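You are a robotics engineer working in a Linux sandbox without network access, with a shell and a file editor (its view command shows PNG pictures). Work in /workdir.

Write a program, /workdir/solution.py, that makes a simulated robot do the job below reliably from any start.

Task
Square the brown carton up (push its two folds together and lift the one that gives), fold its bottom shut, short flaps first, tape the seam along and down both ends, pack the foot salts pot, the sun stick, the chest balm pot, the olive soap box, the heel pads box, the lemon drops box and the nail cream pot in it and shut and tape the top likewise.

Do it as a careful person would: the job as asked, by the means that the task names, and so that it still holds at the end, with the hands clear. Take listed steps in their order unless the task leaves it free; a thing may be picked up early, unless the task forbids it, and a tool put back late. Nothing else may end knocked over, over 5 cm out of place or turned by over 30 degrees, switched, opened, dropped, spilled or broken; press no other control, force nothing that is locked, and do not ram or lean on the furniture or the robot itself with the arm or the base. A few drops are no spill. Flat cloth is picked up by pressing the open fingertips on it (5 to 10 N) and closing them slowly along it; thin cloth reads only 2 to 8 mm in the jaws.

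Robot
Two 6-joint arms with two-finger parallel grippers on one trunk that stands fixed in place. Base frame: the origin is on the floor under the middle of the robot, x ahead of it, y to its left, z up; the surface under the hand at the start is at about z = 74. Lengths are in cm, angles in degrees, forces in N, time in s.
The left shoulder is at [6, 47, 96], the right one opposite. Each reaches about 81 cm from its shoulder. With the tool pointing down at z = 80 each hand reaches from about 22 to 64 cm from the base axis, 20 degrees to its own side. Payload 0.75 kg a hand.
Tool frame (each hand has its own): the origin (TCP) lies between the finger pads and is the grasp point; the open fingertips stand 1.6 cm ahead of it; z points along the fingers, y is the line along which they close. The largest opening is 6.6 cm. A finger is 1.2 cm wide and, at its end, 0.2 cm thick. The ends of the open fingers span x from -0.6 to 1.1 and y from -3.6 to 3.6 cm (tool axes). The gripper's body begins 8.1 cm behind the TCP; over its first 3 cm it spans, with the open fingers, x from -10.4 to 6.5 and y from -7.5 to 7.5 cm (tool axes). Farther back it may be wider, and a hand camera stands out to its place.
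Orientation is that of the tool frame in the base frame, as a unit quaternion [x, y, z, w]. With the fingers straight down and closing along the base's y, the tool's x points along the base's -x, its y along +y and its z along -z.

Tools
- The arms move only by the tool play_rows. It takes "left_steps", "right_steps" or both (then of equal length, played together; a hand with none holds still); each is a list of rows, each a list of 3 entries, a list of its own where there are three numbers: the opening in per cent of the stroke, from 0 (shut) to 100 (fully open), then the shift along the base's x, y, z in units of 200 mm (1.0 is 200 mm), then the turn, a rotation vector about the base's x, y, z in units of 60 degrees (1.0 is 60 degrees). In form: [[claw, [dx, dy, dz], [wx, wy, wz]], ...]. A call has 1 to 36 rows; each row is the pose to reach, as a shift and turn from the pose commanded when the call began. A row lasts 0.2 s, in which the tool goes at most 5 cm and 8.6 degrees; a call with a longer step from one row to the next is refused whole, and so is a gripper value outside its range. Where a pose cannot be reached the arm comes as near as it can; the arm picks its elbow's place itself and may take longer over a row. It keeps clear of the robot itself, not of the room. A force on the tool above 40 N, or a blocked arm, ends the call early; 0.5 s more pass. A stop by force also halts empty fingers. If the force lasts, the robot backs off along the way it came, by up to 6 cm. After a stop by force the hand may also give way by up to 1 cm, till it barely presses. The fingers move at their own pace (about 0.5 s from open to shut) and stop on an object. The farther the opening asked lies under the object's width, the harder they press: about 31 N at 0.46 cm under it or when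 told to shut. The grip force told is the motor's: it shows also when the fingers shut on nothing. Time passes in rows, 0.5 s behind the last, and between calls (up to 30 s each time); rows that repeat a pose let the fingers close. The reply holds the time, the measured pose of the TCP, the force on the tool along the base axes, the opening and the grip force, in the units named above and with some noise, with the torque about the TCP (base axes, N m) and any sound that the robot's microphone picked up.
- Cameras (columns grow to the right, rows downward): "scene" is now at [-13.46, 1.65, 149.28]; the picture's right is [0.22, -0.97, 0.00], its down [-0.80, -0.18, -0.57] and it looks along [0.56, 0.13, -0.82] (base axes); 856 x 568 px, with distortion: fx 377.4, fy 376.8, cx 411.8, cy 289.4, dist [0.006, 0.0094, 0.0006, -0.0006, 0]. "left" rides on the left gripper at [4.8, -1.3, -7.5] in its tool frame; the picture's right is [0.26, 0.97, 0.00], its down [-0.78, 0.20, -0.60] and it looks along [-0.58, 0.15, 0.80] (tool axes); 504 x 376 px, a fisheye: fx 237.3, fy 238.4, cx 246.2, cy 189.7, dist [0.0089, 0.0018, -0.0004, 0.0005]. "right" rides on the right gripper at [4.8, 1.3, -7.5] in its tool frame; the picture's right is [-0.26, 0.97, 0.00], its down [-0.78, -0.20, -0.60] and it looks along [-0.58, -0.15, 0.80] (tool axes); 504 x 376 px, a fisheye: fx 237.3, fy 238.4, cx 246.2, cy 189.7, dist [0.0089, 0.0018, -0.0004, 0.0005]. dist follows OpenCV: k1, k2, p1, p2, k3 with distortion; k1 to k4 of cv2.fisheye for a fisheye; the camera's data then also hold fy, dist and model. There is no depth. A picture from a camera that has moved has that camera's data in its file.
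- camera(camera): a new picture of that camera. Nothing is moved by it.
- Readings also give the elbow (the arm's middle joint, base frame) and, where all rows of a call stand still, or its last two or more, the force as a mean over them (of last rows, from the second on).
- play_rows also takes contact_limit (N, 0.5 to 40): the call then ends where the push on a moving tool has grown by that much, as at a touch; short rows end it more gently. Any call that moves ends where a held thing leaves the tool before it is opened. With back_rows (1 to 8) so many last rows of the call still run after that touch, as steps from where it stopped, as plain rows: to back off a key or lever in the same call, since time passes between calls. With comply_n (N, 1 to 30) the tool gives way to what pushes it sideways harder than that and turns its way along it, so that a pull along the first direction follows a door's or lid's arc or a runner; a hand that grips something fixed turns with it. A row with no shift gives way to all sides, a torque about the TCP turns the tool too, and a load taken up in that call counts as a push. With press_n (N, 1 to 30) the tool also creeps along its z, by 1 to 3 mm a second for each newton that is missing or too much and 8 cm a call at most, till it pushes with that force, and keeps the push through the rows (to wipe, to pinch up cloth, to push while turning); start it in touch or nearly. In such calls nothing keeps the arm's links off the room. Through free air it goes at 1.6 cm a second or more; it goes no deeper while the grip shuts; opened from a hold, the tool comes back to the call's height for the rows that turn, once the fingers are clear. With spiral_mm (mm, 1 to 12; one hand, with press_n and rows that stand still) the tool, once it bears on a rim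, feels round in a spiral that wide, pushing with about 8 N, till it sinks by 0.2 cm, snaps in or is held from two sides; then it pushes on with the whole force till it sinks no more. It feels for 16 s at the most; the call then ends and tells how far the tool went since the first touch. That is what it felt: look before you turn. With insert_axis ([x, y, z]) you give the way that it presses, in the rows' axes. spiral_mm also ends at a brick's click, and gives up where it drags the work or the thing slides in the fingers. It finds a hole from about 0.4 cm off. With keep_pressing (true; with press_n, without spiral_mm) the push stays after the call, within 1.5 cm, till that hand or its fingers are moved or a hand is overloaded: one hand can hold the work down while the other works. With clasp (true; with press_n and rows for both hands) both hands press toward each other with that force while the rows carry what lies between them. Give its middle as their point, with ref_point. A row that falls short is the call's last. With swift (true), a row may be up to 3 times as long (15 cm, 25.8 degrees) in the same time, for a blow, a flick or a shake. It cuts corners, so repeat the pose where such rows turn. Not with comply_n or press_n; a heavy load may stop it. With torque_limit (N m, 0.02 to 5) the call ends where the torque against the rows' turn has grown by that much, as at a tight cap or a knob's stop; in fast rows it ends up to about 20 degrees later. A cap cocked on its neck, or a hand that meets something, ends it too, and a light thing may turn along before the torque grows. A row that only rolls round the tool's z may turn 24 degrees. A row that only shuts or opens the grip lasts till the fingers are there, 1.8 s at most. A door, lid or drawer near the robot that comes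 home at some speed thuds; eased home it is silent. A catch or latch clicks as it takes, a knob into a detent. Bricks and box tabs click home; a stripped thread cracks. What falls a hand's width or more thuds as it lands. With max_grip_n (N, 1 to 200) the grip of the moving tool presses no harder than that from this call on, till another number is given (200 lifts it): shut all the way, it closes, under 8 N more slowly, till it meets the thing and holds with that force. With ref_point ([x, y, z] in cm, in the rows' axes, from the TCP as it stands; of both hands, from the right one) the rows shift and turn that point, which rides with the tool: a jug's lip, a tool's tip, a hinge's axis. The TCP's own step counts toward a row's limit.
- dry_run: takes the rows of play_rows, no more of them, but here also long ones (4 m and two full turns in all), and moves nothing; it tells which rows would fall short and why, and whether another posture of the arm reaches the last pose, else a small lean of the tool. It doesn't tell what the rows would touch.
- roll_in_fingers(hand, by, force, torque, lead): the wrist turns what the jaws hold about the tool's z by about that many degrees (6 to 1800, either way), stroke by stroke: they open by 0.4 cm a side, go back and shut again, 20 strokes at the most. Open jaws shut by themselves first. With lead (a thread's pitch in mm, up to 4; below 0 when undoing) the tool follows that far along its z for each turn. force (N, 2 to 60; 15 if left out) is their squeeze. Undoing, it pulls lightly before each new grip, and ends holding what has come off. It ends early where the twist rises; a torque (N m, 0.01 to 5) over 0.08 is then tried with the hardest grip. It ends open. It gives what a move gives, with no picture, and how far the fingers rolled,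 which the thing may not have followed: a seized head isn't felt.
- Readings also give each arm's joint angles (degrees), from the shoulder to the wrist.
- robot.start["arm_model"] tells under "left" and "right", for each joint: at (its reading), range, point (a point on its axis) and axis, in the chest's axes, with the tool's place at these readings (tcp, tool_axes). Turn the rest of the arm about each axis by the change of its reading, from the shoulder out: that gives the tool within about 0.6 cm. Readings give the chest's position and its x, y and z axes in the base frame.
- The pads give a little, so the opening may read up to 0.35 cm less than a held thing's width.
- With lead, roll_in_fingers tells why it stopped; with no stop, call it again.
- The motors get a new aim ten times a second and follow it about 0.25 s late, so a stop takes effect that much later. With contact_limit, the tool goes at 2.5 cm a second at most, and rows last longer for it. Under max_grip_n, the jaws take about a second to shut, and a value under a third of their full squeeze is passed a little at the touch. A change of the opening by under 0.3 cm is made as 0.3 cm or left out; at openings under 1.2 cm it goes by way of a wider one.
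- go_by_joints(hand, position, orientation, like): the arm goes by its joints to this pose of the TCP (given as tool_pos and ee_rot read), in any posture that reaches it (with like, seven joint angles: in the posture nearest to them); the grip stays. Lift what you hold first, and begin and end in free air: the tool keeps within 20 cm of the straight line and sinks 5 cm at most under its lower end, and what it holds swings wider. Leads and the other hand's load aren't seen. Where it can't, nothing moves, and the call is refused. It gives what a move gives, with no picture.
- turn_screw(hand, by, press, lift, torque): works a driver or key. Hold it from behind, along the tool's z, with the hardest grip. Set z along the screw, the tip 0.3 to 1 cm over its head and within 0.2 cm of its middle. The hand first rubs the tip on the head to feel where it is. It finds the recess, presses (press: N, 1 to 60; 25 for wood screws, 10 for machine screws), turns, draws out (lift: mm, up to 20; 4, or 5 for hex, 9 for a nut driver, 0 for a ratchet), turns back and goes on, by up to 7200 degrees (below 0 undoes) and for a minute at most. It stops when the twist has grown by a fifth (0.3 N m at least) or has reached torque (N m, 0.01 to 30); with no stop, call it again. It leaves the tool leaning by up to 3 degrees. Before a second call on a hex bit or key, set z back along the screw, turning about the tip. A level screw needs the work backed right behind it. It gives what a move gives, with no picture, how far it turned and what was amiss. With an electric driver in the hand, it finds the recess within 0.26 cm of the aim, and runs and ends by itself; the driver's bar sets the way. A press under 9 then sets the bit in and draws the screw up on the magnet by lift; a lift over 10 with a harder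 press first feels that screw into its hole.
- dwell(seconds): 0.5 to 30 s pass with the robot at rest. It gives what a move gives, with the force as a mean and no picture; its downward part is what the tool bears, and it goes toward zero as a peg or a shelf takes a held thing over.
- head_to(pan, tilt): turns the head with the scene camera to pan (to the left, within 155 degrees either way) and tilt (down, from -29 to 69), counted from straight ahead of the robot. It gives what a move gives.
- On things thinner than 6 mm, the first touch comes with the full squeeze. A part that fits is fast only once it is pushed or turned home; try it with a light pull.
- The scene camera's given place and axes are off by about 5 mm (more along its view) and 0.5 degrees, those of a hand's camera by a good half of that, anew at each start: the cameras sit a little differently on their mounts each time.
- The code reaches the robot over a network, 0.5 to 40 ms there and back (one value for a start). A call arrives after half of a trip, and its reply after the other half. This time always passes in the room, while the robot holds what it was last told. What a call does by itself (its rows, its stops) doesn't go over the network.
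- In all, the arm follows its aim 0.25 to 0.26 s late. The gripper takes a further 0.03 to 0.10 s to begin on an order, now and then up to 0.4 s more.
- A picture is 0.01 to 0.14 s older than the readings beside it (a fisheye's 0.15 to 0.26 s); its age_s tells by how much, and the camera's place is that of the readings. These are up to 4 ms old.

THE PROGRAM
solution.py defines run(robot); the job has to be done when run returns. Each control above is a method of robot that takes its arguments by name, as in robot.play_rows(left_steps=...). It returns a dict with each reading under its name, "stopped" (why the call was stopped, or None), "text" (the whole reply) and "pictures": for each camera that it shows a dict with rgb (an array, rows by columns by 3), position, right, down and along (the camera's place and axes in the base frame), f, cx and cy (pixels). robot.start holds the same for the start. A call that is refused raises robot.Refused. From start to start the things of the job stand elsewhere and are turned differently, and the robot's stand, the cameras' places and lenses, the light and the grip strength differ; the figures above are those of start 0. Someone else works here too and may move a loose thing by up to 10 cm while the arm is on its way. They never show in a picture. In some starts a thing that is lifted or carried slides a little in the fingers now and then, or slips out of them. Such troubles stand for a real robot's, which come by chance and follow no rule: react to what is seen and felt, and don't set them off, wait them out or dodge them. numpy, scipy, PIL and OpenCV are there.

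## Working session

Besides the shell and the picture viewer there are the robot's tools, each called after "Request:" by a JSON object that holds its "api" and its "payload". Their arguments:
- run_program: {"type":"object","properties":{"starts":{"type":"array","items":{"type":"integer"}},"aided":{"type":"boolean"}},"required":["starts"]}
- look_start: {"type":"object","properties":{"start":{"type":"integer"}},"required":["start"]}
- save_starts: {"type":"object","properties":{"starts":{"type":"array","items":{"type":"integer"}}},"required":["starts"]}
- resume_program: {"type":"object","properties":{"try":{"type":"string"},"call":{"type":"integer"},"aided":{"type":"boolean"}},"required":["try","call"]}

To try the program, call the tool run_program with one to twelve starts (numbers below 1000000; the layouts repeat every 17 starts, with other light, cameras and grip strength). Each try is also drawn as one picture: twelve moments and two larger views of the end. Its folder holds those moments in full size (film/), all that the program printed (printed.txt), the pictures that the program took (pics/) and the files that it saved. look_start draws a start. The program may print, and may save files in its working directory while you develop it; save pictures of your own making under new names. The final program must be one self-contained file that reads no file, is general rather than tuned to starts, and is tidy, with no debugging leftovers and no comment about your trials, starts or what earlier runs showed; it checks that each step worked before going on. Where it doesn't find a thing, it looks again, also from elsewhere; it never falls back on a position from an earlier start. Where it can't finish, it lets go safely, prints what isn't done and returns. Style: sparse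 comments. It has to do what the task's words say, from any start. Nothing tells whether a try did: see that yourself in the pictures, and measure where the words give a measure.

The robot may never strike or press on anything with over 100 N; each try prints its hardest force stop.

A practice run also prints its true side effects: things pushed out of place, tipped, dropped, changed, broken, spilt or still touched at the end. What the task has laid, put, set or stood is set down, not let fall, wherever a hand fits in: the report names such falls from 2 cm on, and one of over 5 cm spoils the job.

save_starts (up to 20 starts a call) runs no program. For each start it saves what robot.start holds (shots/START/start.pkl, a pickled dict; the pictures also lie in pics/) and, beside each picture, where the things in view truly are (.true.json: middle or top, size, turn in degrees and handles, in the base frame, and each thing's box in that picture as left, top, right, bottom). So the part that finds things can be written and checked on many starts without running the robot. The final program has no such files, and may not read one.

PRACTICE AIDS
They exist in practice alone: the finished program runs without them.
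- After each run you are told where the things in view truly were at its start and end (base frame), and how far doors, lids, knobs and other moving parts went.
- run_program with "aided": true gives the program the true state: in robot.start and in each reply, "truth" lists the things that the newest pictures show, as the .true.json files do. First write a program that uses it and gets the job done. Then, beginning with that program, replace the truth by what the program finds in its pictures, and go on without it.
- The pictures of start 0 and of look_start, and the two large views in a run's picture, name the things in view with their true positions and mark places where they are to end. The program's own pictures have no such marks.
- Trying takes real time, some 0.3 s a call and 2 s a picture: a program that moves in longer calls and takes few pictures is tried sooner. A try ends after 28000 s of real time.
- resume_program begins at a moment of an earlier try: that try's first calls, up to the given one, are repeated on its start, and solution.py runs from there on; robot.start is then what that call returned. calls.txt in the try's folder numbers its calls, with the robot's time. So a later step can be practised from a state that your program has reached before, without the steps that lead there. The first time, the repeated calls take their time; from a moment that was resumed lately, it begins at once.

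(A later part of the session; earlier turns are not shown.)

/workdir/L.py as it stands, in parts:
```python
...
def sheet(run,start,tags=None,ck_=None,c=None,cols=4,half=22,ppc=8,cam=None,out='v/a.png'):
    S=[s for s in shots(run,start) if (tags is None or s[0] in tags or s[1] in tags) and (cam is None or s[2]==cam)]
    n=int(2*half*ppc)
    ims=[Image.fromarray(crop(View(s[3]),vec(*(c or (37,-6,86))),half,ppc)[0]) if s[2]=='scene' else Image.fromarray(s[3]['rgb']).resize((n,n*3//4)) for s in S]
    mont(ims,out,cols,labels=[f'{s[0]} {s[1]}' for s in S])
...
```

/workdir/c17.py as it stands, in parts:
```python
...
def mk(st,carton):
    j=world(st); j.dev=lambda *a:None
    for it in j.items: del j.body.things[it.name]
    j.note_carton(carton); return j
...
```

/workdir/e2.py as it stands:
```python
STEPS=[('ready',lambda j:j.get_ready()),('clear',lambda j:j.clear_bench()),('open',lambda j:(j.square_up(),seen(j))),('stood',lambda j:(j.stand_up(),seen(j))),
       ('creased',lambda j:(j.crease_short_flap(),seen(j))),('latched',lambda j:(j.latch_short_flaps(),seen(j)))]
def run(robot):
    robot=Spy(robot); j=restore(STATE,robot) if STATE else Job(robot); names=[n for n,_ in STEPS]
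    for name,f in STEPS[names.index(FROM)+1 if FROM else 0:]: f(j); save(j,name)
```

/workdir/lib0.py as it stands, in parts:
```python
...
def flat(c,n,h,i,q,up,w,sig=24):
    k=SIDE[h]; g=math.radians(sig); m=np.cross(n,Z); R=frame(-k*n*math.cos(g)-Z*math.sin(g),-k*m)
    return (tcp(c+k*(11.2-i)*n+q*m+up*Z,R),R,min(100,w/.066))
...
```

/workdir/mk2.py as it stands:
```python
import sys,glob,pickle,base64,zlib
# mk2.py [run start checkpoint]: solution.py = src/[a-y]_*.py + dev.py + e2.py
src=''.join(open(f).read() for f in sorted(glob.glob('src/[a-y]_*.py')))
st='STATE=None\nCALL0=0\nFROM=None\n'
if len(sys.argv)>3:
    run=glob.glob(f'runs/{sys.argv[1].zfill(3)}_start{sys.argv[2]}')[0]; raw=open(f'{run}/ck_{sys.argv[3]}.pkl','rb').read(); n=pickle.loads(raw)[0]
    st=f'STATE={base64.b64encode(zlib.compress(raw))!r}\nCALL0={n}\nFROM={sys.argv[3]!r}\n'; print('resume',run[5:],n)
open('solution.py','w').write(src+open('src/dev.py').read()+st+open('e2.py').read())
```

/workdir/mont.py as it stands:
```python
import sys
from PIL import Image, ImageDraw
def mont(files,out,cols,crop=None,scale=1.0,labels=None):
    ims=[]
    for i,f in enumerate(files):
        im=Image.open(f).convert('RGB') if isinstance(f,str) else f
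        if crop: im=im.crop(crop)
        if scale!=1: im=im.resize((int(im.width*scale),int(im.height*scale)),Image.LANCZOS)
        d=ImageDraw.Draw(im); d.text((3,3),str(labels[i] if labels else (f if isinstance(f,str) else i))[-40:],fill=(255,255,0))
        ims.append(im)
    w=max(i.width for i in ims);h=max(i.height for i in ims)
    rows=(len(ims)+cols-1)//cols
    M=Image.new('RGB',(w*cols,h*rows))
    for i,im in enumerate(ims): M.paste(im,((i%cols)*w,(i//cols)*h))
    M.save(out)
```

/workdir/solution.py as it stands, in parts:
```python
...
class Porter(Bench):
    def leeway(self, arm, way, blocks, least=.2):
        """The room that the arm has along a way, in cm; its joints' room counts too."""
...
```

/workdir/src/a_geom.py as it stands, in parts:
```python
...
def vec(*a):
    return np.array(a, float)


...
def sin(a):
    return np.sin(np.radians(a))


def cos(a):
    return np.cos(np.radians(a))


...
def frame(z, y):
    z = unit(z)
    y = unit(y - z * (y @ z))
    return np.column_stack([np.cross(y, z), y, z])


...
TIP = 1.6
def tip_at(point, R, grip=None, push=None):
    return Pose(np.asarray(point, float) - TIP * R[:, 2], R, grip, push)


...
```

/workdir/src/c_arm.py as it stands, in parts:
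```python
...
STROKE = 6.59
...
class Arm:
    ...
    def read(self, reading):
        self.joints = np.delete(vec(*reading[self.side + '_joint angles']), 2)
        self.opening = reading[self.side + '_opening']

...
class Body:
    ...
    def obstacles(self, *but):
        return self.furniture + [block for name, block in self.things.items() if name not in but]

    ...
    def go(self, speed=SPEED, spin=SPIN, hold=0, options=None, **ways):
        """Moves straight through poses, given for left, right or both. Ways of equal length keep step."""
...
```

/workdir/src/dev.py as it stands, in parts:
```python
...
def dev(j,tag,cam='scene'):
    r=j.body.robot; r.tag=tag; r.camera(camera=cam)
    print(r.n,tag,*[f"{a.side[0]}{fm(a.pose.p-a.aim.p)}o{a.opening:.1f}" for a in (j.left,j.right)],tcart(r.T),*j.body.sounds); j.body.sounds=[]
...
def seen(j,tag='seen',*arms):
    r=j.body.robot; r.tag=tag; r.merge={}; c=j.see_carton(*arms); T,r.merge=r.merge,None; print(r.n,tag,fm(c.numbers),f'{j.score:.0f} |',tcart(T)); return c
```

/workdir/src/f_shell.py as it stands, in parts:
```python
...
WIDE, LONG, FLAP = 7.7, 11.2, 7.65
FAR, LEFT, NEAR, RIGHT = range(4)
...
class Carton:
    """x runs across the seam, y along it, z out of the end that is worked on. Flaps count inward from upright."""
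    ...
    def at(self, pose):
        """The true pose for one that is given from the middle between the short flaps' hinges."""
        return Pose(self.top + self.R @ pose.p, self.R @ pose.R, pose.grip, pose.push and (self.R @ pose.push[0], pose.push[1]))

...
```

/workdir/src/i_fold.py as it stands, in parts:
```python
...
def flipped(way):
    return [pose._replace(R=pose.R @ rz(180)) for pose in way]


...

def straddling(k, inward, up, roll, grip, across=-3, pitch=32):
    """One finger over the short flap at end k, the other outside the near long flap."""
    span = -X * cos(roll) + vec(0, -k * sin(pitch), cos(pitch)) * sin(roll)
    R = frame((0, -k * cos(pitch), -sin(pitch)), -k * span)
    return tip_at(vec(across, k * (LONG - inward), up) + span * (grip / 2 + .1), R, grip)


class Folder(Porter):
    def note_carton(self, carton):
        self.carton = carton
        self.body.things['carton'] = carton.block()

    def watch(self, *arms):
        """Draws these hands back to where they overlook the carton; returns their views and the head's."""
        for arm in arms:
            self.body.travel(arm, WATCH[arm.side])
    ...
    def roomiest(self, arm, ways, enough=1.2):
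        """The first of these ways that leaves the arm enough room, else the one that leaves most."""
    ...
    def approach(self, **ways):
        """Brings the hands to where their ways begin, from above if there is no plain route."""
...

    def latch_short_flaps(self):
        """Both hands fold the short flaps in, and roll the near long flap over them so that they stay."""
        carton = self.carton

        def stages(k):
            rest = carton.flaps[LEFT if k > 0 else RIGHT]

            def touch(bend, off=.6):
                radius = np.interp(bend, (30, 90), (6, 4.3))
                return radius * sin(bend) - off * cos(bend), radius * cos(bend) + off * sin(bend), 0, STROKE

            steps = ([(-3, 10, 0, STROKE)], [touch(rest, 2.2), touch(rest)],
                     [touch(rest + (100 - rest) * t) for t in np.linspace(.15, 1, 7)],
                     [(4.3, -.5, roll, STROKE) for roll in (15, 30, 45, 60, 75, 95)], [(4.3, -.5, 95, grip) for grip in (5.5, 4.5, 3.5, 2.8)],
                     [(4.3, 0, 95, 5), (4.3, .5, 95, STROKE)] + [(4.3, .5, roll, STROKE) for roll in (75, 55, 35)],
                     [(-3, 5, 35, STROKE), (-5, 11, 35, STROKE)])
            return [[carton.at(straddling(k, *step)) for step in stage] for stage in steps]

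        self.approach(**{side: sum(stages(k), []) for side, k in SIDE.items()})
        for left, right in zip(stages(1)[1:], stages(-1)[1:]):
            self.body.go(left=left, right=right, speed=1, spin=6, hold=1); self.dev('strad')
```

```bash
cd /workdir && tail -n 45 runs/061_start3/solution.py; echo ------; cat runs/061_start3/printed.txt | tail -n 40; cat runs/069_start2/printed.txt; cat src/e_calib.py | sed -n 60,128p
```

```text
    return h + 23.5 * u - 3.3 * G[:, 1], G
STATE=b'eJzNVHtQVFUcvsuygKVRZitgig4JGwgqC0gKnGvLM2ARiAFHamdhF+4q+2AfjlBMm8Qazi0hTiCiTENDPkLE8kHZeHZ2mnASZkBB5SEBLi6GBVSISkB39y6UDIvjf/3+uOee+7vnfN/55vuO1v7zWifMUvFuDJLl8aZclAcLIIdkKeUZcjXkk/ZCpVRl+WSfI85SQ9LeY7tSSn9QSURiSLBI+wyJUAVJtkwjVeT5CTLlSrGfVJOjlgiVSmEeJJcKlOJMuUylVmoy1bAMkizLn5B0lInoX8pgLFYEeYwMeAAmQU4sI9ahCBLLSJZInacQm5fYZQXD4o/pLpNkhEA+n//WDFWWRyymhhnFvE1YSSv/XOFlgB15X5MIm5D2fIpXweXfEQaNF8/wxhCewnfvnRhAWEB60GqWEw6pZdTB5EIRdVSGAhJLCWczE+KlWR5MasJ+Ep1wWwjb5b0V9VH934fi6YcM45x0Jv66+eVEKo3BSFpo71imDhKexbxo0ysbStsb+sELWsNx7+IhFLb2cfCWgXbQzmorMF0dRKcdx+sCdEZEjFW961Z5AzmoKg+ebOwFDwUuw3bnq9DFU54rlzvfRxYsR7lCLJPIsmEU7jpuOJTOeUA67JZLZGrVAhzMOlMMNh2ppGrnDryl2Vy+ONdcyWn0yPXWW0yiDaf7dZl6WrlspURBwbjRHqIcIZapbYhIgbg4f1ciTB8PxUu0SVeO/zkDZMBg7+WbZpFoMXl0/gk1Wen94OVr0oT9pUOocV/rvRfbOkBP7mjPufWDKIofMX31AyPKvn1xWa1DJxoqYR+OOdwHgqZWXqi5cxCtP9Xipds1bJFHB0mmUCKlTOixQ64Sw3cgxzbhm5oD60dSw/BOVJSz98NJcMEn5JcvPZ5O2L9Osb2CMwAMl7knbjaZELPDtFp39gao2PxJwRVvI7r1/ED5R5JBVF3dzVsX0Il8bteFuY73gVRm1em4DYKQyJMthkAPmvCcvLZp0n1Mi80rGzSfXDVXFgtUPgK0SmJKKEbuIo5hbKyN2JWwA/fy1FZ1IR981bHhiUNTqXjfpGGtt88G/V/cr07dcwnHm2WQ7xQ/6xhVjmShmM1uSjMZBdYRzRvB/L55Uw3FlKWUZBP/vZ0IJ0JNLFkYyJUC0o+89ig6/izQb5z8tS14DGBEwnSzYy8FJPyGfewowOClRMa+CYAdPQiz93RaRCHW8Al323q6Fw0nNk5H49H9+Svqm7h6832QH2A1i/didnGM7Fk3WjiAIgQ6h44ZE7ieu//vS4XtaPt9duglnRH4FjY8TOYMgluRqxom7t4CIVviXb5d0wdK4sK7ONNlIHCPary7hrYLsXku9oT/U/LuGohbdMStuSZj8Cxz3Q2h5zlpdF+fSB/ijX+9uNW2DtnsvN01djG4n+CnuMpSrr67uTC0vPHpodGf0ZbzpgbQ1m1NpZ0PTEAt/fqHvf3XUFiR1pT8xx3g/pk0P95tEAgeG0crjF2g2ah0qY7tAyMdrz6XZGgAN4MSfuvSzKaciCZiFs12zD75F9uaonGRwa+loJqrf8ZsI2u2gTXbyJptYM02sGYb/D+zTYhteyN0iduP150Dcb9PZUcm68PxtgPOUyEpMbhiKHh5CjsM3ykfifL6OQ1/W3dCxUJWb+TYzpqNMCOs1VM2PT04P9TAGmoN6aCSa2QiFXVHU1Md9PsH7gZqoA=='
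CALL0=282
FROM='moved'
def boxframe(yaw): return np.column_stack([vec(-sin(yaw),cos(yaw),0),vec(cos(yaw),sin(yaw),0),Z])
def cup(k,c,B,p,sy,g=5,out=0,F=0,j=1):
    n,m,u=B.T; d=k*unit(n+j*m)
    return tip_at(c+k*(11.4*n+j*7.9*m)+(out-2.5+.6*abs(sin(p)))*d,frame(-d*cos(p)-u*sin(p),sy*np.cross(d,u)),g,(-k*F*unit(11.4*n+j*7.9*m),TIP*Z))
def poke(o,c,q,z,lean=20,g=0):
    return tip_at(c+q*o+z*Z,frame(-Z*cos(lean)-o*sin(lean),np.cross(o,Z)),g)
def rollway(cc,yaw,y1,c1,p1=38):
    pts=np.array([(i*11.4,j*7.9,z) for i in (1,-1) for j in (1,-1) for z in (-10.8,7.1)]); way=[]; D=unit(vec(11.4,7.9,0))
    for t in np.linspace(0,1,37):
        r=186*t; Bt=boxframe(yaw+(y1-yaw)*t)@turn(-r*D); ct=cc*(1-t)+c1*t; ct[2]=74.9+2.5-(pts@Bt.T)[:,2].min()
        way.append((ct,Bt,(30 if t<.5 else p1)*cos(r)))
    return way
def run(robot):
    robot=Spy(robot); b=restore(STATE,robot); b.picture('scene')
    def rep(tag):
        b.picture('scene'); t=robot.T.get('brown carton',{}); print(robot.n,tag,[fm(a.p-a.aim.p) for a in (b.left,b.right)],' '.join(f for f in flaps(b).split() if f[1]=='t'),t.get('centre'),t.get('yaw'),t.get('tilt'),*b.sounds); b.sounds=[]
    def both(way,**kw): return b.go(**{h:[w[h] for w in way] for h in SIDE},**kw)
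    if FROM=='moved':
        c,n=tbox(b); yaw=atan(-n[0],n[1]); cc=c-6.5*Z; B=boxframe(yaw)
        W=lambda cc,B,p,**kw:{h:cup(k,cc,B,p,-k,**kw) for h,k in SIDE.items()}
        way=[W(*w,F=8) for w in rollway(cc,yaw,5,vec(38,0,0))]
        b.go(right=shifted(b.right.aim,3*Z),left=shifted(b.left.aim,vec(0,3,4)))
        for h,p in W(cc+12*Z,B,35,out=6).items(): b.swing(h,p,[w[h] for w in way])
        b.go(**W(cc,B,30,out=4)); b.settle('left','right'); both([W(cc,B,30,out=1.5),W(cc,B,30),W(cc,B,30,F=8)],speed=.7,hold=1)
        both(way); rep(180); ct=vec(38,0,81.7); Bt=boxframe(5)@turn(-180*unit(vec(11.4,7.9,0)))
        both([W(ct,Bt,-38,F=8),W(ct,Bt,-38,F=2)],speed=.6); rep('down'); both([W(ct,Bt,-38,g=6.5),W(ct,Bt,-38,g=6.5,out=4.5)],speed=1.5); both([W(ct+14*Z,Bt,-38,g=6.5,out=5)]); rep('free'); save(b,'turned')
    c,n=tbox(b,'top'); m=np.cross(n,Z); m*=np.sign(m[1]); print(c,m)
    P=lambda q,z,**kw:{h:poke(k*m,c,q,z,**kw) for h,k in SIDE.items()}
    if FROM!='opened':
        arc=lambda a,r=6:P(7.7+r*sin(a)-.9*cos(a),.3+r*cos(a)+.5*sin(a),lean=np.interp(a,(0,60),(20,10)))
        for h,p in P(6,12).items(): b.swing(h,p,[arc(0)[h],arc(110)[h]])
        b.settle('left','right'); b.go(**P(5.5,6.3)); b.settle('left','right'); rep('in')
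        for a0,a1 in ((0,15),(15,45),(45,90),(90,120)):
            both([arc(a) for a in np.arange(a0,a1+1,15)],speed=.8,hold=1); rep(a1)
            if a1 in (45,90): both([arc(a) for a in np.arange(a1,-1,-15)]); rep('rest'); both([arc(a) for a in np.arange(0,a1+1,15)])
        both([arc(a) for a in np.arange(a1,29,-15)]); b.go(**P(11,12)); rep('rest'); b.take(robot.dwell(seconds=20)); rep('later'); save(b,'opened')
    b.go(**P(17.5,10,lean=25)); b.go(**P(17.5,1.5,lean=25)); b.settle('left','right')
    for way in ([(13,3)],[(10,5)],[(8,5.8)],[(6,5.5)],[(4.5,4.8)]):
        both([P(*w,lean=25) for w in way],speed=.8,hold=1); rep(way)
        if way[0][0]<9: b.go(**P(13,6,lean=25)); rep('rest')
    b.go(**P(15,12,lean=25)); save(b,'restored')
------
294 180 ['(-0.4,-0.2,0.3)', '(0.6,0.8,1.1)'] bt=6 lt=0 rt=-0 [41.5, -6.4, 83.5] -158.0 83
296 down ['(-0.3,-0.3,0.1)', '(0.1,0.6,0.7)'] lt=0 rt=-0 [41.5, -6.7, 80.1] -160.0 90
299 free ['(0.1,0.2,-0.4)', '(0.2,-0.1,-0.1)'] bt=6 ft=0 lt=0 rt=-0 [41.5, -6.7, 80.1] -160.0 90
[38.5  0.4 84.8] [-0.35  0.94  0.  ]
STOP 306 stopped in row 1 (right hand): the force on the tool passed its limit at 44 N (t
307 in ['(0.0,0.0,0.0)', '(0.0,0.0,0.0)'] bt=14 ft=1 lt=0 rt=-0 [41.5, -6.7, 80.1] -160.0 90
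309 15 ['(0.7,-0.1,1.9)', '(-2.5,1.9,-1.6)'] bt=-10 ft=-7 lt=0 rt=-0 [41.4, -6.7, 80.1] -160.0 90
311 45 ['(-0.1,-0.2,1.3)', '(-2.7,2.4,-0.8)'] bt=-43 ft=-18 lt=0 rt=-0 [41.7, -7.4, 80.1] -157.0 90
313 rest ['(-0.2,0.1,0.3)', '(-1.2,0.4,-1.2)'] bt=-40 ft=-6 lt=0 rt=-0 [43.4, -10.8, 80.1] -156.0 90
316 90 ['(-0.6,-0.1,-0.3)', '(-2.0,1.6,-0.9)'] bt=-18 ft=-6 rt=-0 [43.7, -11.5, 80.1] -156.0 81
318 rest ['(-0.3,0.4,-0.6)', '(-0.6,0.4,-1.2)'] bt=-18 ft=-6 lt=0 rt=-0 [44.4, -12.9, 80.1] -152.0 90
321 120 ['(-0.6,-0.1,-0.0)', '(-1.7,1.7,0.6)'] ft=-6 rt=-0 [44.5, -12.9, 80.1] -152.0 90
324 rest ['(-0.5,-0.4,-0.8)', '(-1.6,1.7,-1.8)'] bt=-18 ft=-6 lt=0 rt=-0 [44.5, -12.9, 80.1] -152.0 90
326 later ['(-0.5,-0.3,-0.4)', '(-1.6,1.8,-1.0)'] bt=-18 ft=-6 lt=0 rt=-0 [44.5, -12.9, 80.1] -152.0 90
STOP 328 stopped in row 3 (right hand): the force on the tool passed its limit at 48 N (t
330 [(13, 3)] ['(-0.6,-0.4,0.1)', '(-1.7,1.6,-0.6)'] bt=-18 ft=67 lt=0 rt=-0 [44.8, -12.6, 80.1] -152.0 90
332 [(10, 5)] ['(-0.6,-0.4,-0.1)', '(-1.6,1.0,-1.3)'] bt=-18 ft=46 lt=0 rt=-0 [43.3, -9.6, 80.1] -153.0 90
334 [(8, 5.8)] ['(-0.5,-0.4,-0.1)', '(-1.6,0.8,-1.6)'] bt=-11 ft=38 lt=0 rt=-0 [42.3, -7.7, 80.1] -156.0 90
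336 rest ['(-0.4,-0.5,0.0)', '(-1.7,1.2,-1.7)'] bt=-14 ft=33 lt=0 rt=-0 [42.3, -7.7, 80.1] -156.0 90
338 [(6, 5.5)] ['(-0.4,-0.0,-0.2)', '(-1.0,0.2,-1.6)'] bt=5 ft=50 lt=0 rt=-0 [42.5, -7.6, 80.1] -159.0 90
340 rest ['(-0.4,-0.5,-0.1)', '(-1.6,1.5,-1.8)'] bt=-5 ft=33 lt=0 rt=-0 [42.5, -7.6, 80.1] -159.0 90
342 [(4.5, 4.8)] ['(0.4,0.6,-0.2)', '(0.5,-1.2,-1.6)'] bt=20 ft=55 lt=0 rt=-0 [43.8, -7.1, 80.1] -159.0 90
344 rest ['(-0.5,-0.7,-0.1)', '(-1.8,1.2,-1.8)'] bt=3 ft=33 lt=0 rt=-0 [42.3, -7.3, 80.1] -162.0 90
296 strad l(-0.1,-0.2,0.4)o6.6 r(-0.1,-0.2,-0.2)o6.6 a=86 bb=-0 fb=-1 lb=24 rb=-0 C[31.8, -12.6, 87.5] y-44.0 t90
298 strad l(0.1,-0.5,1.3)o6.6 r(-0.1,0.1,0.7)o6.6 a=87 bb=-1 fb=-2 lb=88 rb=93 C[32.3, -11.6, 87.5] y-39.0 t90
300 strad l(-0.2,-0.4,0.7)o6.6 r(0.1,-0.4,0.4)o6.6 a=90 bb=-1 fb=30 lb=94 rb=100 C[33.1, -11.2, 87.9] y-41.0 t91
302 strad l(-0.4,-0.7,1.4)o3.9 r(-0.3,0.4,1.3)o4.7 a=87 bb=-1 fb=42 lb=94 rb=121 C[32.5, -11.3, 88.1] y-39.0 t92
304 strad l(-0.2,-0.5,1.0)o6.6 r(-0.1,-0.0,0.3)o6.5 a=89 bb=-1 fb=18 lb=83 rb=89 C[32.9, -10.9, 87.5] y-41.0 t90
306 strad l(-0.1,-0.1,-0.0)o6.6 r(-0.2,-0.3,0.1)o6.6 a=89 bb=-1 fb=16 lb=82 rb=78 C[32.9, -11.0, 87.5] y-41.0 t90
315 seen (37.6,-5.2,49.2,1.3,-4.1,82.3,18.6,40.4) 113 | a=89 bb=-1 fb=16 lb=82 rb=78 C[32.9, -11.0, 87.5] y-41.0 t90
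    guesses = [(x, y, 0) for x in (60, 66, 72) for y in range(-20, 21, 8)]
    (x, y, yaw), score = best_search(lambda x: [sketch(view, placed(outline, *x))], guesses, (4, 4, 8), 30)
    if score.mean() < .2:
        raise Failed('the instruction sheet is not to be seen')
    return Block(rz(yaw) @ middle + (x, y, 0), rz(yaw) @ axes, half)


def ring(x, y, z, radius, count, kind):
    a = (np.arange(count)[:, None] + (0, .5, 1)) * 360 / count
    return Edges(np.stack([x + radius * cos(a), y + radius * sin(a), z + 0 * a], -1), np.full(count, kind))


GUN_EDGES = joined(ring(3.75, .95, 80.3, 5.4, 14, STEP), ring(3.75, .95, 80.3, 3.67, 12, EITHER), edges([
    ((-15.3, -3, 79.3), (-2.7, -3, 79.3), STEP, 6), ((-15.3, -.7, 79.3), (-2.7, -.7, 79.3), STEP, 6),
    ((-15.3, -3, 79.3), (-15.3, -.7, 79.3), STEP, 1), ((-2.7, -3, 79.3), (-2.7, -.7, 79.3), STEP, 1)]))
GUN_PARTS = {'gun handle': ((-15.6, -3.5, 75.5), (-2, -.3, 79.6)), 'gun roll': ((-1.8, -4.6, 75), (9.3, 6.5, 80.5)),
             'gun head': ((8, -6.6, 75), (15.8, 2, 80.6))}


def find_gun(views, near, spread=(3, 3, 5), offsets=(0, -6, 6)):
    guesses = [near + (x, y, 0) for x in offsets for y in offsets]
    gun, score = best_search(lambda x: [sketch(view, placed(GUN_EDGES, *x)) for view in views], guesses, spread)
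    return gun if score.mean() > .2 else None


def gun_blocks(gun):
    blocks = {name: between_corners(*corners) for name, corners in GUN_PARTS.items()}
    return {name: Block(rz(gun[2]) @ b.centre + (*gun[:2], 0), rz(gun[2]), b.half) for name, b in blocks.items()}


def arm_errors(arm, shots, bench):
    """First guess of an arm's joint offsets and camera mount, from where each of its views was truly taken."""
    eyes = []
    for view, joints in shots:
        roll = forward(arm.side, joints)[1][:, 2]
        error, score = best_search(lambda x: [sketch(view, bench, eye=view.nudged(x))],
                                   [np.r_[0, 0, 0, roll * a] for a in (0, -8, 8)], (1, 1, 1, 3, 3, 3), 30)
        if score.sum() > 22:
            eyes.append((view, joints, view.nudged(error)))
    if len(eyes) < 4:
        raise Failed(f'the {arm.side} camera does not make out the bench')

    def misfit(x):
        pairs = [(arm.eye(view, joints, x), seen) for view, joints, seen in eyes]
        return np.concatenate([x / ARM_ERRORS] + [np.r_[(a[0] - b[0]) / .2, turn_of(a[1] @ b[1].T) / .4] for a, b in pairs])

    return least_squares(misfit, np.zeros(12), loss='soft_l1').x


def fit_errors(body, scene, shots, board, flat):
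    """Sets the errors of both arms and of the scene camera so that all views agree; returns the board's place."""
    def bench(x):
        return joined(placed(BOARD_EDGES, *x[:3]), placed(FLAT_EDGES, *x[3:6]))

    def model(x):
        pieces = bench(x)
        return [sketch(scene, pieces, eye=scene.nudged(x[6:12]))] + [
            sketch(view, pieces, eye=arm.eye(view, joints, errors))
            for arm, errors in ((body.left, x[12:24]), (body.right, x[24:])) for view, joints in shots[arm.side]]

    guess = np.r_[board, flat, np.zeros(30)]
    spread = np.r_[np.full(6, 2), HEAD_ERRORS, ARM_ERRORS, ARM_ERRORS]
    x = np.concatenate([guess[:12]] + [arm_errors(arm, shots[arm.side], bench(guess)) for arm in (body.left, body.right)])
    x, score = refine(model, x, guess, spread, 6)
    body.head = x[6:12]
    for arm, errors in ((body.left, x[12:24]), (body.right, x[24:])):
        arm.offset, arm.mount = errors[:6], errors[6:]
        arm.aim = arm.pose_at(arm.q)
    return x[:3], x[3:6]
```

```bash
cd /workdir && python -c "
from L import *
sheet(69,2,[296,298,300,302,304,306],cols=3,half=24,ppc=10)
" && ls start0/pics && cat runs/031_start3/printed.txt | tail -20 && tail -n 25 runs/031_start3/solution.py
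```

```text
000_left.json
000_left.png
000_right.json
000_right.png
000_scene.json
000_scene.png
1(0.1,-0.5,0.8) left min (47,-6,113,82,18,43) max (52,16,128,123,22,160)
1(-0.1,0.5,0.8) right min (19,12,96,62,61,57) max (30,26,108,71,74,162)
-1(-0.1,0.5,-0.8) left min (47,-6,113,82,18,-137) max (52,16,128,123,22,-20)
-1(0.1,-0.5,-0.8) right min (19,12,96,62,61,-123) max (30,26,108,71,74,-18)
[(4.5, -2, 4.5, 0, 6.6)] t224.2 l:d(0.0,-0.2,1.8) F(1,-3,7) o6.6 r:d(-0.3,0.1,1.5) F(2,0,8) o6.6 | a=87 lb=106 rb=112 C[32.7, -4.1, 87.5] y-74.0 t90
[(4.5, -2, 4.5, 55, 6.6)] t227.4 l:d(-0.6,-0.2,2.0) F(-2,4,10) o6.6 r:d(-0.3,0.5,2.0) F(-2,1,11) o6.5 | a=87 fb=27 lb=96 rb=99 C[31.4, -4.4, 87.4] y-74.0 t90
[(4.5, -2, 4.5, 95, 6.6)] t229.9 l:d(-0.2,-0.0,1.5) F(-3,4,9) o6.5 r:d(-0.1,0.3,1.7) F(-6,-2,10) o6.5 | a=87 fb=53 lb=96 rb=100 C[31.4, -4.4, 87.5] y-74.0 t90
[(4.5, -2, 4.5, 95, 2.8)] t231.7 l:d(0.2,-0.0,1.6) F(3,-5,6) o2.7 r:d(-0.2,1.0,2.8) F(2,3,14) o4.0 | a=89 fb=68 lb=96 rb=95 C[30.6, -5.2, 87.6] y-72.0 t90
[(-3, 3, 4.5, 95, 5)] t235.0 l:d(0.0,-0.2,0.2) F(7,-7,-3) o5.0 r:d(-0.1,0.1,-0.5) F(6,3,-3) o4.9 | a=92 fb=33 lb=82 rb=88 C[34.0, -10.7, 87.5] y-76.0 t90
Z=A(0,0,1)
def tbox(b):
    T=truth(b); P={k:A(*T[k+' bottom flap']['pivot']) for k in ('left','right','front','back') if k+' bottom flap' in T}
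    if 'left' in P and 'right' in P: c=(P['left']+P['right'])/2; n=unit(P['left']-P['right'])
    else:
        c=(P['front']+P['back'])/2; n=unit(np.cross(Z,P['back']-P['front']))
    return A(c[0],c[1],92.2),unit(n*A(1,1,0))
def run(robot):
    b=Bot(robot); b.pic('scene'); b.grip={'left':45,'right':45}
    c,n=tbox(b); m=np.cross(n,Z)
    def hand(h,i,up,s,rho,w,sig=32,sg=1):
        k=SIDE[h]; g=math.radians(sig); p=math.radians(rho)
        z=-k*n*math.cos(g)-Z*math.sin(g); u=-k*n*math.sin(g)+Z*math.cos(g)
        e=-m*math.cos(p)+u*math.sin(p); R=frame(z,k*e*sg)
        return (tcp(c+k*(11.2-i)*n-(7.5-s)*m+up*Z+e*(w/2+.1),R),R,min(100,w/.066))
    ph1=[(-2,7,4.5,0,6.6),(2,6,4.5,0,6.6),(4.5,3.5,4.5,0,6.6),(4.8,1,4.5,0,6.6),(4.5,-2,4.5,0,6.6)]
    ph2=[(4.5,-2,4.5,r,6.6) for r in (15,30,45,55)]
    ph3=[(4.5,-2,4.5,r,6.6) for r in (65,75,85,95)]
    ph4=[(4.5,-2,4.5,95,w) for w in (5.5,4.5,3.5,2.8)]
    for sg in (1,-1):
        for h in SIDE: chk(h,[hand(h,*a,sg=sg) for a in ph1+ph2+ph3],str(sg)+fm(hand(h,*ph1[0],sg=sg)[1][:,0]))
    best=max((1,-1),key=lambda sg:min(margin(ik(h,*hand(h,*a,sg=sg)[:2])) for h in SIDE for a in ph1+ph2+ph3))
    b.go(**{h:jway(b,h,hand(h,*ph1[0],sg=best)) for h in SIDE},v=4)
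    for ph in (ph1,ph2,ph3,ph4,[(4.5,0,4.5,95,5),(-3,3,4.5,95,5)]):
        b.go(**{h:[hand(h,*a,sg=best) for a in ph] for h in SIDE},v=1,w=6,hold=2); b.pic('scene'); say(b,ph[-1])
```

View /workdir/v/a.png

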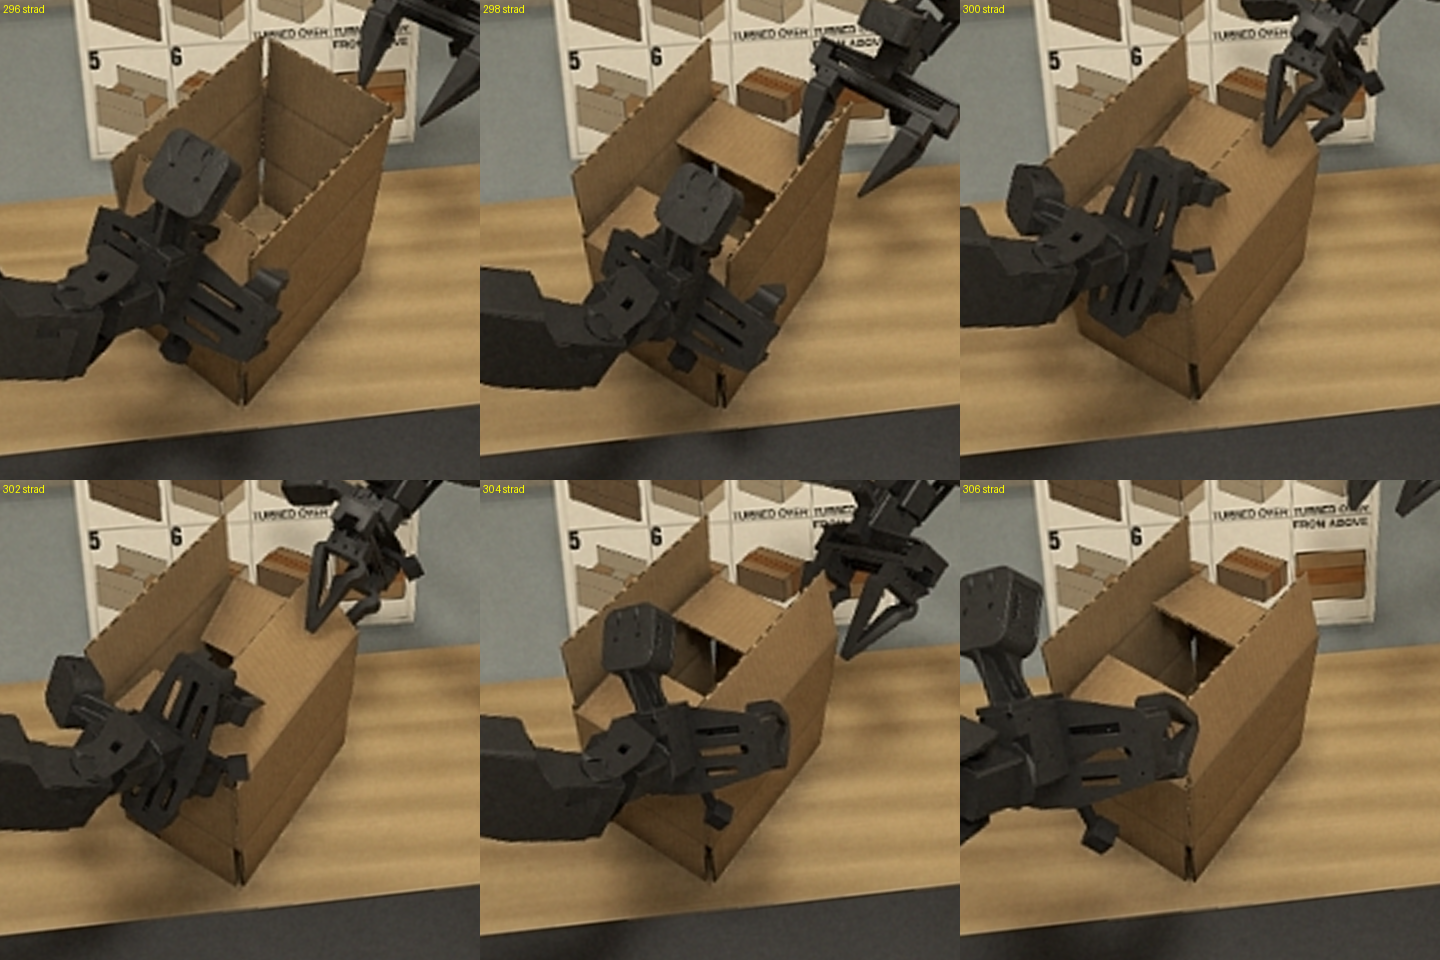

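```bash
cd /workdir && python - <<'E'
import re
s=open('src/i_fold.py').read()
a=s.index('def straddling'); b=s.index('class Folder')
s=s[:a]+'''def straddling(k, side, inward, up, roll=0, grip=STROKE, press=0, pitch=32, across=4.2):
    """One finger's tip over the short flap at end k, the other outside the far (1) or near (-1) long flap."""
    span = side * X * cos(roll) + vec(0, -k * sin(pitch), cos(pitch)) * sin(roll)
    R = frame((0, -k * cos(pitch), -sin(pitch)), side * k * span)
    return tip_at(vec(side * across, k * (LONG - inward), up) + span * (grip / 2 + .1), R, grip, (-press * Z, TIP * Z))


def folding_way(k, side, rest):
    """One finger folds the short flap and bears on it; the other rolls the long flap over it, and presses that flat."""
    def touch(bend, off=.6):
        radius = np.interp(bend, (30, 90), (6, 4.3))
        return radius * sin(bend) - off * cos(bend), radius * cos(bend) + off * sin(bend)

    steps = [(-3, 10), touch(rest, 2.2), *(touch(bend) for bend in np.linspace(rest, 110, 8))]
    steps += [(4.3, -1.6 + t, 90 * t, min(STROKE, 9 - 4 * t), 6) for t in np.linspace(0, 1, 7)]
    steps += [(1.5, 0, 90, 5, 0, 38), (-1, .5, 90, 5, 0, 45), (-2.2, -.8, 90, STROKE, 0, 45)]
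    steps += [(-2.2, up, 90, STROKE, press, 45, 3.4) for up, press in ((-2.5, 0), (-4.1, 0), (-4.1, 5), (0, 0), (5, 0))]
    return [straddling(k, side, *step) for step in steps]


'''+s[b:]
a=s.index('    def latch_short_flaps')
s=s[:a]+'''    def fold_long_flap(self, side, *arms):
        carton, ways = self.carton, {}
        for arm in arms:
            way = [carton.at(pose) for pose in folding_way(arm.sign, side, carton.flaps[LEFT if arm.sign > 0 else RIGHT])]
            ways[arm.side] = self.roomiest(arm, (way, flipped(way)))
        self.approach(**ways)
        for a, b in ((1, 11), (11, 17), (17, 20), (20, 23), (23, 25)):
            self.body.go(**{hand: way[a:b] for hand, way in ways.items()}, speed=1, spin=6, hold=1); self.dev('fold')
        flaps = np.maximum(carton.flaps, (42 * (side > 0) - 180 * (side < 0), 85, 42 * (side < 0) - 180 * (side > 0), 85))
        self.note_carton(Carton(carton.stance, *carton.numbers[:3], 0, flaps))
'''
open('src/i_fold.py','w').write(s)
s=open('e2.py').read()
s=s.replace("('latched',lambda j:(j.latch_short_flaps(),seen(j)))","('near',lambda j:(j.fold_long_flap(-1,j.left,j.right),seen(j))),('far',lambda j:(j.fold_long_flap(1,j.left),seen(j)))")
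open('e2.py','w').write(s)
E
cat c17.py; cat > c18.py <<'E'
from fake import *
import c17
for stance,flaps in (('bottom up',(0,24,0,0)),('upright',(0,0,0,0))):
  for pl in ((36,-8,42),(38,-8,46),(41,-8,46),(40,-5,50),(40,-11,50),(37,-11,55)):
    c=Carton(stance,*pl,0,flaps); j=c17.mk(2,c); out=[]
    for arm,side in ((j.left,-1),(j.right,-1),(j.left,1),(j.right,1)):
        way=[c.at(p) for p in folding_way(arm.sign,side,0)]
        out.append('/'.join(f'{j.leeway(arm,w,j.body.obstacles("carton"),0):.1f}' for w in (way,flipped(way))))
    print(stance,pl,*out,sep='  ')
E
OMP_NUM_THREADS=1 python c18.py
```

```text
from c14 import *
def mk(st,carton):
    j=world(st); j.dev=lambda *a:None
    for it in j.items: del j.body.things[it.name]
    j.note_carton(carton); return j
if __name__=='__main__':
  for st in (2,0):
    j=mk(st,Carton('lying',0,0,0)); j.note_carton(Carton('lying',j.board[0]-1,j.board[1]+4,0,5)); print(j.carton.numbers)
    o=j.roomiest
    def rm(arm,ways,enough=2):
        print(fm([j.leeway(arm,w,j.body.obstacles('carton'),0) for w in ways])); return o(arm,ways,enough)
    j.roomiest=rm
    j.stand_up(); j.note_carton(Carton('bottom up',*WORK['bottom up'])); j.park(j.right,j.left)
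    j.crease_short_flap(); j.park(j.right,j.left); j.latch_short_flaps()
bottom up  (36, -8, 42)  3.9/3.6  3.2/2.9  1.1/1.1  -1.0/-1.0
bottom up  (38, -8, 46)  4.4/3.6  2.1/2.1  2.4/2.4  -1.0/-1.0
bottom up  (41, -8, 46)  4.2/3.6  1.4/1.4  1.6/1.6  -1.0/-1.0
bottom up  (40, -5, 50)  4.5/3.6  0.9/0.9  2.7/2.7  -1.0/-1.0
bottom up  (40, -11, 50)  5.1/3.6  -1.0/-1.0  4.0/4.0  -1.0/-1.0
bottom up  (37, -11, 55)  5.2/3.6  -1.0/-1.0  4.8/4.0  -1.0/-1.0
upright  (36, -8, 42)  -1.7/-3.9  4.5/3.9  -1.0/-1.0  -1.0/-1.0
upright  (38, -8, 46)  -1.3/-3.9  3.4/3.4  1.3/1.3  -1.0/-1.0
upright  (41, -8, 46)  1.3/-3.9  2.7/2.7  -1.0/-1.0  -1.0/-1.0
upright  (40, -5, 50)  0.0/-3.9  2.2/2.2  1.8/1.8  -1.0/-1.0
upright  (40, -11, 50)  0.0/-3.9  1.9/1.9  2.9/2.9  -1.0/-1.0
upright  (37, -11, 55)  -1.7/-3.9  1.6/1.6  1.5/-1.0  -1.0/-1.0
```

```bash
cd /workdir && python mk2.py 68 2 creased
```

```text
resume 068_start2 286
```

Request:
{"api": "resume_program", "payload": {"try": "068_start2", "call": 286, "aided": true}}

```text
start 2: the program crashed; ended at 458 s after 27 calls; force stops 1, the hardest at 40 N; side effects: none; picture: runs/070_start2/film.png
truly, at the start (base frame, cm): foot salts pot middle [58.5, 2.2, 77.9], turned 83.0 degrees; brown carton inside top [33.0, 1.0, 82.7], turned -90.0 degrees; sun stick middle [53.9, -34.2, 78.8], turned -14.0 degrees; chest balm pot middle [51.5, 26.4, 77.0], turned 97.0 degrees; olive soap box middle [30.3, 26.1, 78.6], turned 143.0 degrees; heel pads box middle [57.8, -24.8, 77.2], turned -108.0 degrees; lemon drops box middle [27.2, -32.7, 77.9], turned -98.0 degrees; nail cream pot middle [37.4, 28.8, 77.4], turned -21.0 degrees; brown carton back wall middle [37.5, -14.0, 76.0], turned to 178.0 degrees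 (shut 90.0, open 0.0); brown carton back bottom flap middle [28.6, -14.0, 76.0], turned to 0.0 degrees (shut 90.0, open 0.0); packing board middle [37.5, -6.5, 74.4], turned -90.0 degrees; brown carton back top flap middle [46.4, -14.0, 76.0], turned to 0.0 degrees (shut 90.0, open 0.0); brown carton front bottom flap middle [28.6, 1.0, 75.1], turned to 0.0 degrees (shut 90.0, open 0.0); brown carton left wall middle [37.5, 4.5, 75.7], turned to 2.0 degrees (shut 90.0, open 0.0); brown carton left bottom flap middle [29.0, 4.5, 75.7], turned to 0.0 degrees (shut 90.0, open 0.0); brown carton front top flap middle [46.4, 1.0, 75.1], turned to 0.0 degrees (shut 90.0, open 0.0)
truly, at the end (base frame, cm): brown carton middle [33.8, -15.2, 87.5], turned -54.0 degrees; foot salts pot middle [53.8, 32.3, 78.6], turned 47.0 degrees; brown carton inside top [40.0, -10.7, 92.0], turned -54.0 degrees; sun stick middle [50.2, -57.7, 77.9], turned -104.0 degrees; chest balm pot middle [32.7, 35.4, 77.0], turned -173.0 degrees; olive soap box middle [49.6, 45.2, 77.7], turned 180.0 degrees; heel pads box middle [26.6, -58.0, 77.5], turned 93.0 degrees; lemon drops box middle [42.8, -57.8, 77.0], turned -180.0 degrees; nail cream pot middle [42.6, 35.4, 77.4], turned 159.0 degrees; brown carton front bottom flap middle [35.0, -14.3, 96.1], turned to 23.8 degrees (shut 90.0, open 0.0); brown carton right bottom flap middle [44.0, -16.5, 92.4], turned to 87.9 degrees (shut 90.0, open 0.0); brown carton right wall middle [46.4, -19.5, 87.5], turned to 92.3 degrees (shut 90.0, open 0.0); brown carton left bottom flap middle [35.6, -4.3, 93.0], turned to 77.9 degrees (shut 90.0, open 0.0); brown carton left wall middle [33.3, -1.3, 87.5], turned to 92.3 degrees (shut 90.0, open 0.0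); brown carton back bottom flap middle [45.9, -5.6, 96.4], turned to -1.2 degrees (shut 90.0, open 0.0); red tape gun middle [38.9, -45.4, 77.8], turned 0.0 degrees
truly, parts that move: brown carton back wall turns from 90 (shut) to 0 (open) degrees: 178 at the start, 87.6 to 178 on the way, 87.7 at the end; brown carton back bottom flap turns from 90 (shut) to 0 (open) degrees: 0 at the start, -1.4 to 0 on the way, -1.2 at the end; brown carton back top flap turns from 90 (shut) to 0 (open) degrees: 0 at the start, 0 to 0 on the way, 0 at the end; brown carton front bottom flap turns from 90 (shut) to 0 (open) degrees: 0 at the start, -1.5 to 56.3 on the way, 23.8 at the end; brown carton left wall turns from 90 (shut) to 0 (open) degrees: 2 at the start, 2 to 92.4 on the way, 92.3 at the end; brown carton left bottom flap turns from 90 (shut) to 0 (open) degrees: 0 at the start, 0 to 112.3 on the way, 77.9 at the end; brown carton front top flap turns from 90 (shut) to 0 (open) degrees: 0 at the start, -0.5 to 0 on the way, -0.5 at the end; brown carton right bottom flap turns from 90 (shut) to 0 (open) degrees: -0 at the start, -0 to 112.9 on the way, 87.9 at the end
295 fold l(-0.1,-0.3,0.4)o6.6 r(0.1,0.3,0.7)o6.6 a=87 fb=-2 lb=112 rb=113 C[32.4, -11.7, 87.5] y-39.0 t90
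297 fold l(-0.3,-0.1,-0.1)o4.9 r(-0.2,0.4,-0.2)o4.8 a=88 bb=-1 fb=56 lb=98 rb=99 C[30.9, -13.3, 87.3] y-39.0 t89
299 fold l(-0.4,-0.4,0.4)o6.6 r(0.1,0.2,0.9)o6.5 a=91 bb=-1 fb=26 lb=82 rb=89 C[36.0, -13.2, 88.4] y-48.0 t90
STOP 300 stopped in row 8 (right hand): the force on the tool passed its limit at 40 N (t
301 fold l(0.0,0.0,0.0)o6.6 r(0.0,0.0,0.0)o6.2 a=92 bb=-1 fb=25 lb=78 rb=112 C[38.0, -11.8, 88.5] y-52.0 t91
303 fold l(-0.2,-0.7,1.6)o6.6 r(0.2,0.0,0.4)o6.6 a=92 bb=-1 fb=25 lb=78 rb=89 C[36.7, -14.0, 92.3] y-50.0 t105
313 seen (39.4,-10.4,36.5,-1.2,-3.3,77.7,26.2,89.0) 116 | a=92 bb=-1 fb=24 lb=78 rb=88 C[33.8, -15.2, 87.5] y-54.0 t90
Traceback (most recent call last):
  File "solution.py", line 1661, in run
    for name,f in STEPS[names.index(FROM)+1 if FROM else 0:]: f(j); save(j,name)
                                                              ~^^^
  File "solution.py", line 1658, in <lambda>
    ('creased',lambda j:(j.crease_short_flap(),seen(j))),('near',lambda j:(j.fold_long_flap(-1,j.left,j.right),seen(j))),('far',lambda j:(j.fold_long_flap(1,j.left),seen(j)))]
                                                                                                                                          ~~~~~~~~~~~~~~~~^^^^^^^^^^
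  File "solution.py", line 1572, in fold_long_flap
    ways[arm.side] = self.roomiest(arm, (way, flipped(way)))
                     ~~~~~~~~~~~~~^^^^^^^^^^^^^^^^^^^^^^^^^^
  File "solution.py", line 1475, in roomiest
    raise Failed(f'the {arm.side} arm has no room at the carton')
<run_path>.Failed: the left arm has no room at the carton
```

```bash
cd /workdir && python -c "
from L import *
sheet(70,2,[295,297,299,301,303],cols=3,half=24,ppc=10,c=(38,-8,89))
"
```

```text
(no output)
```

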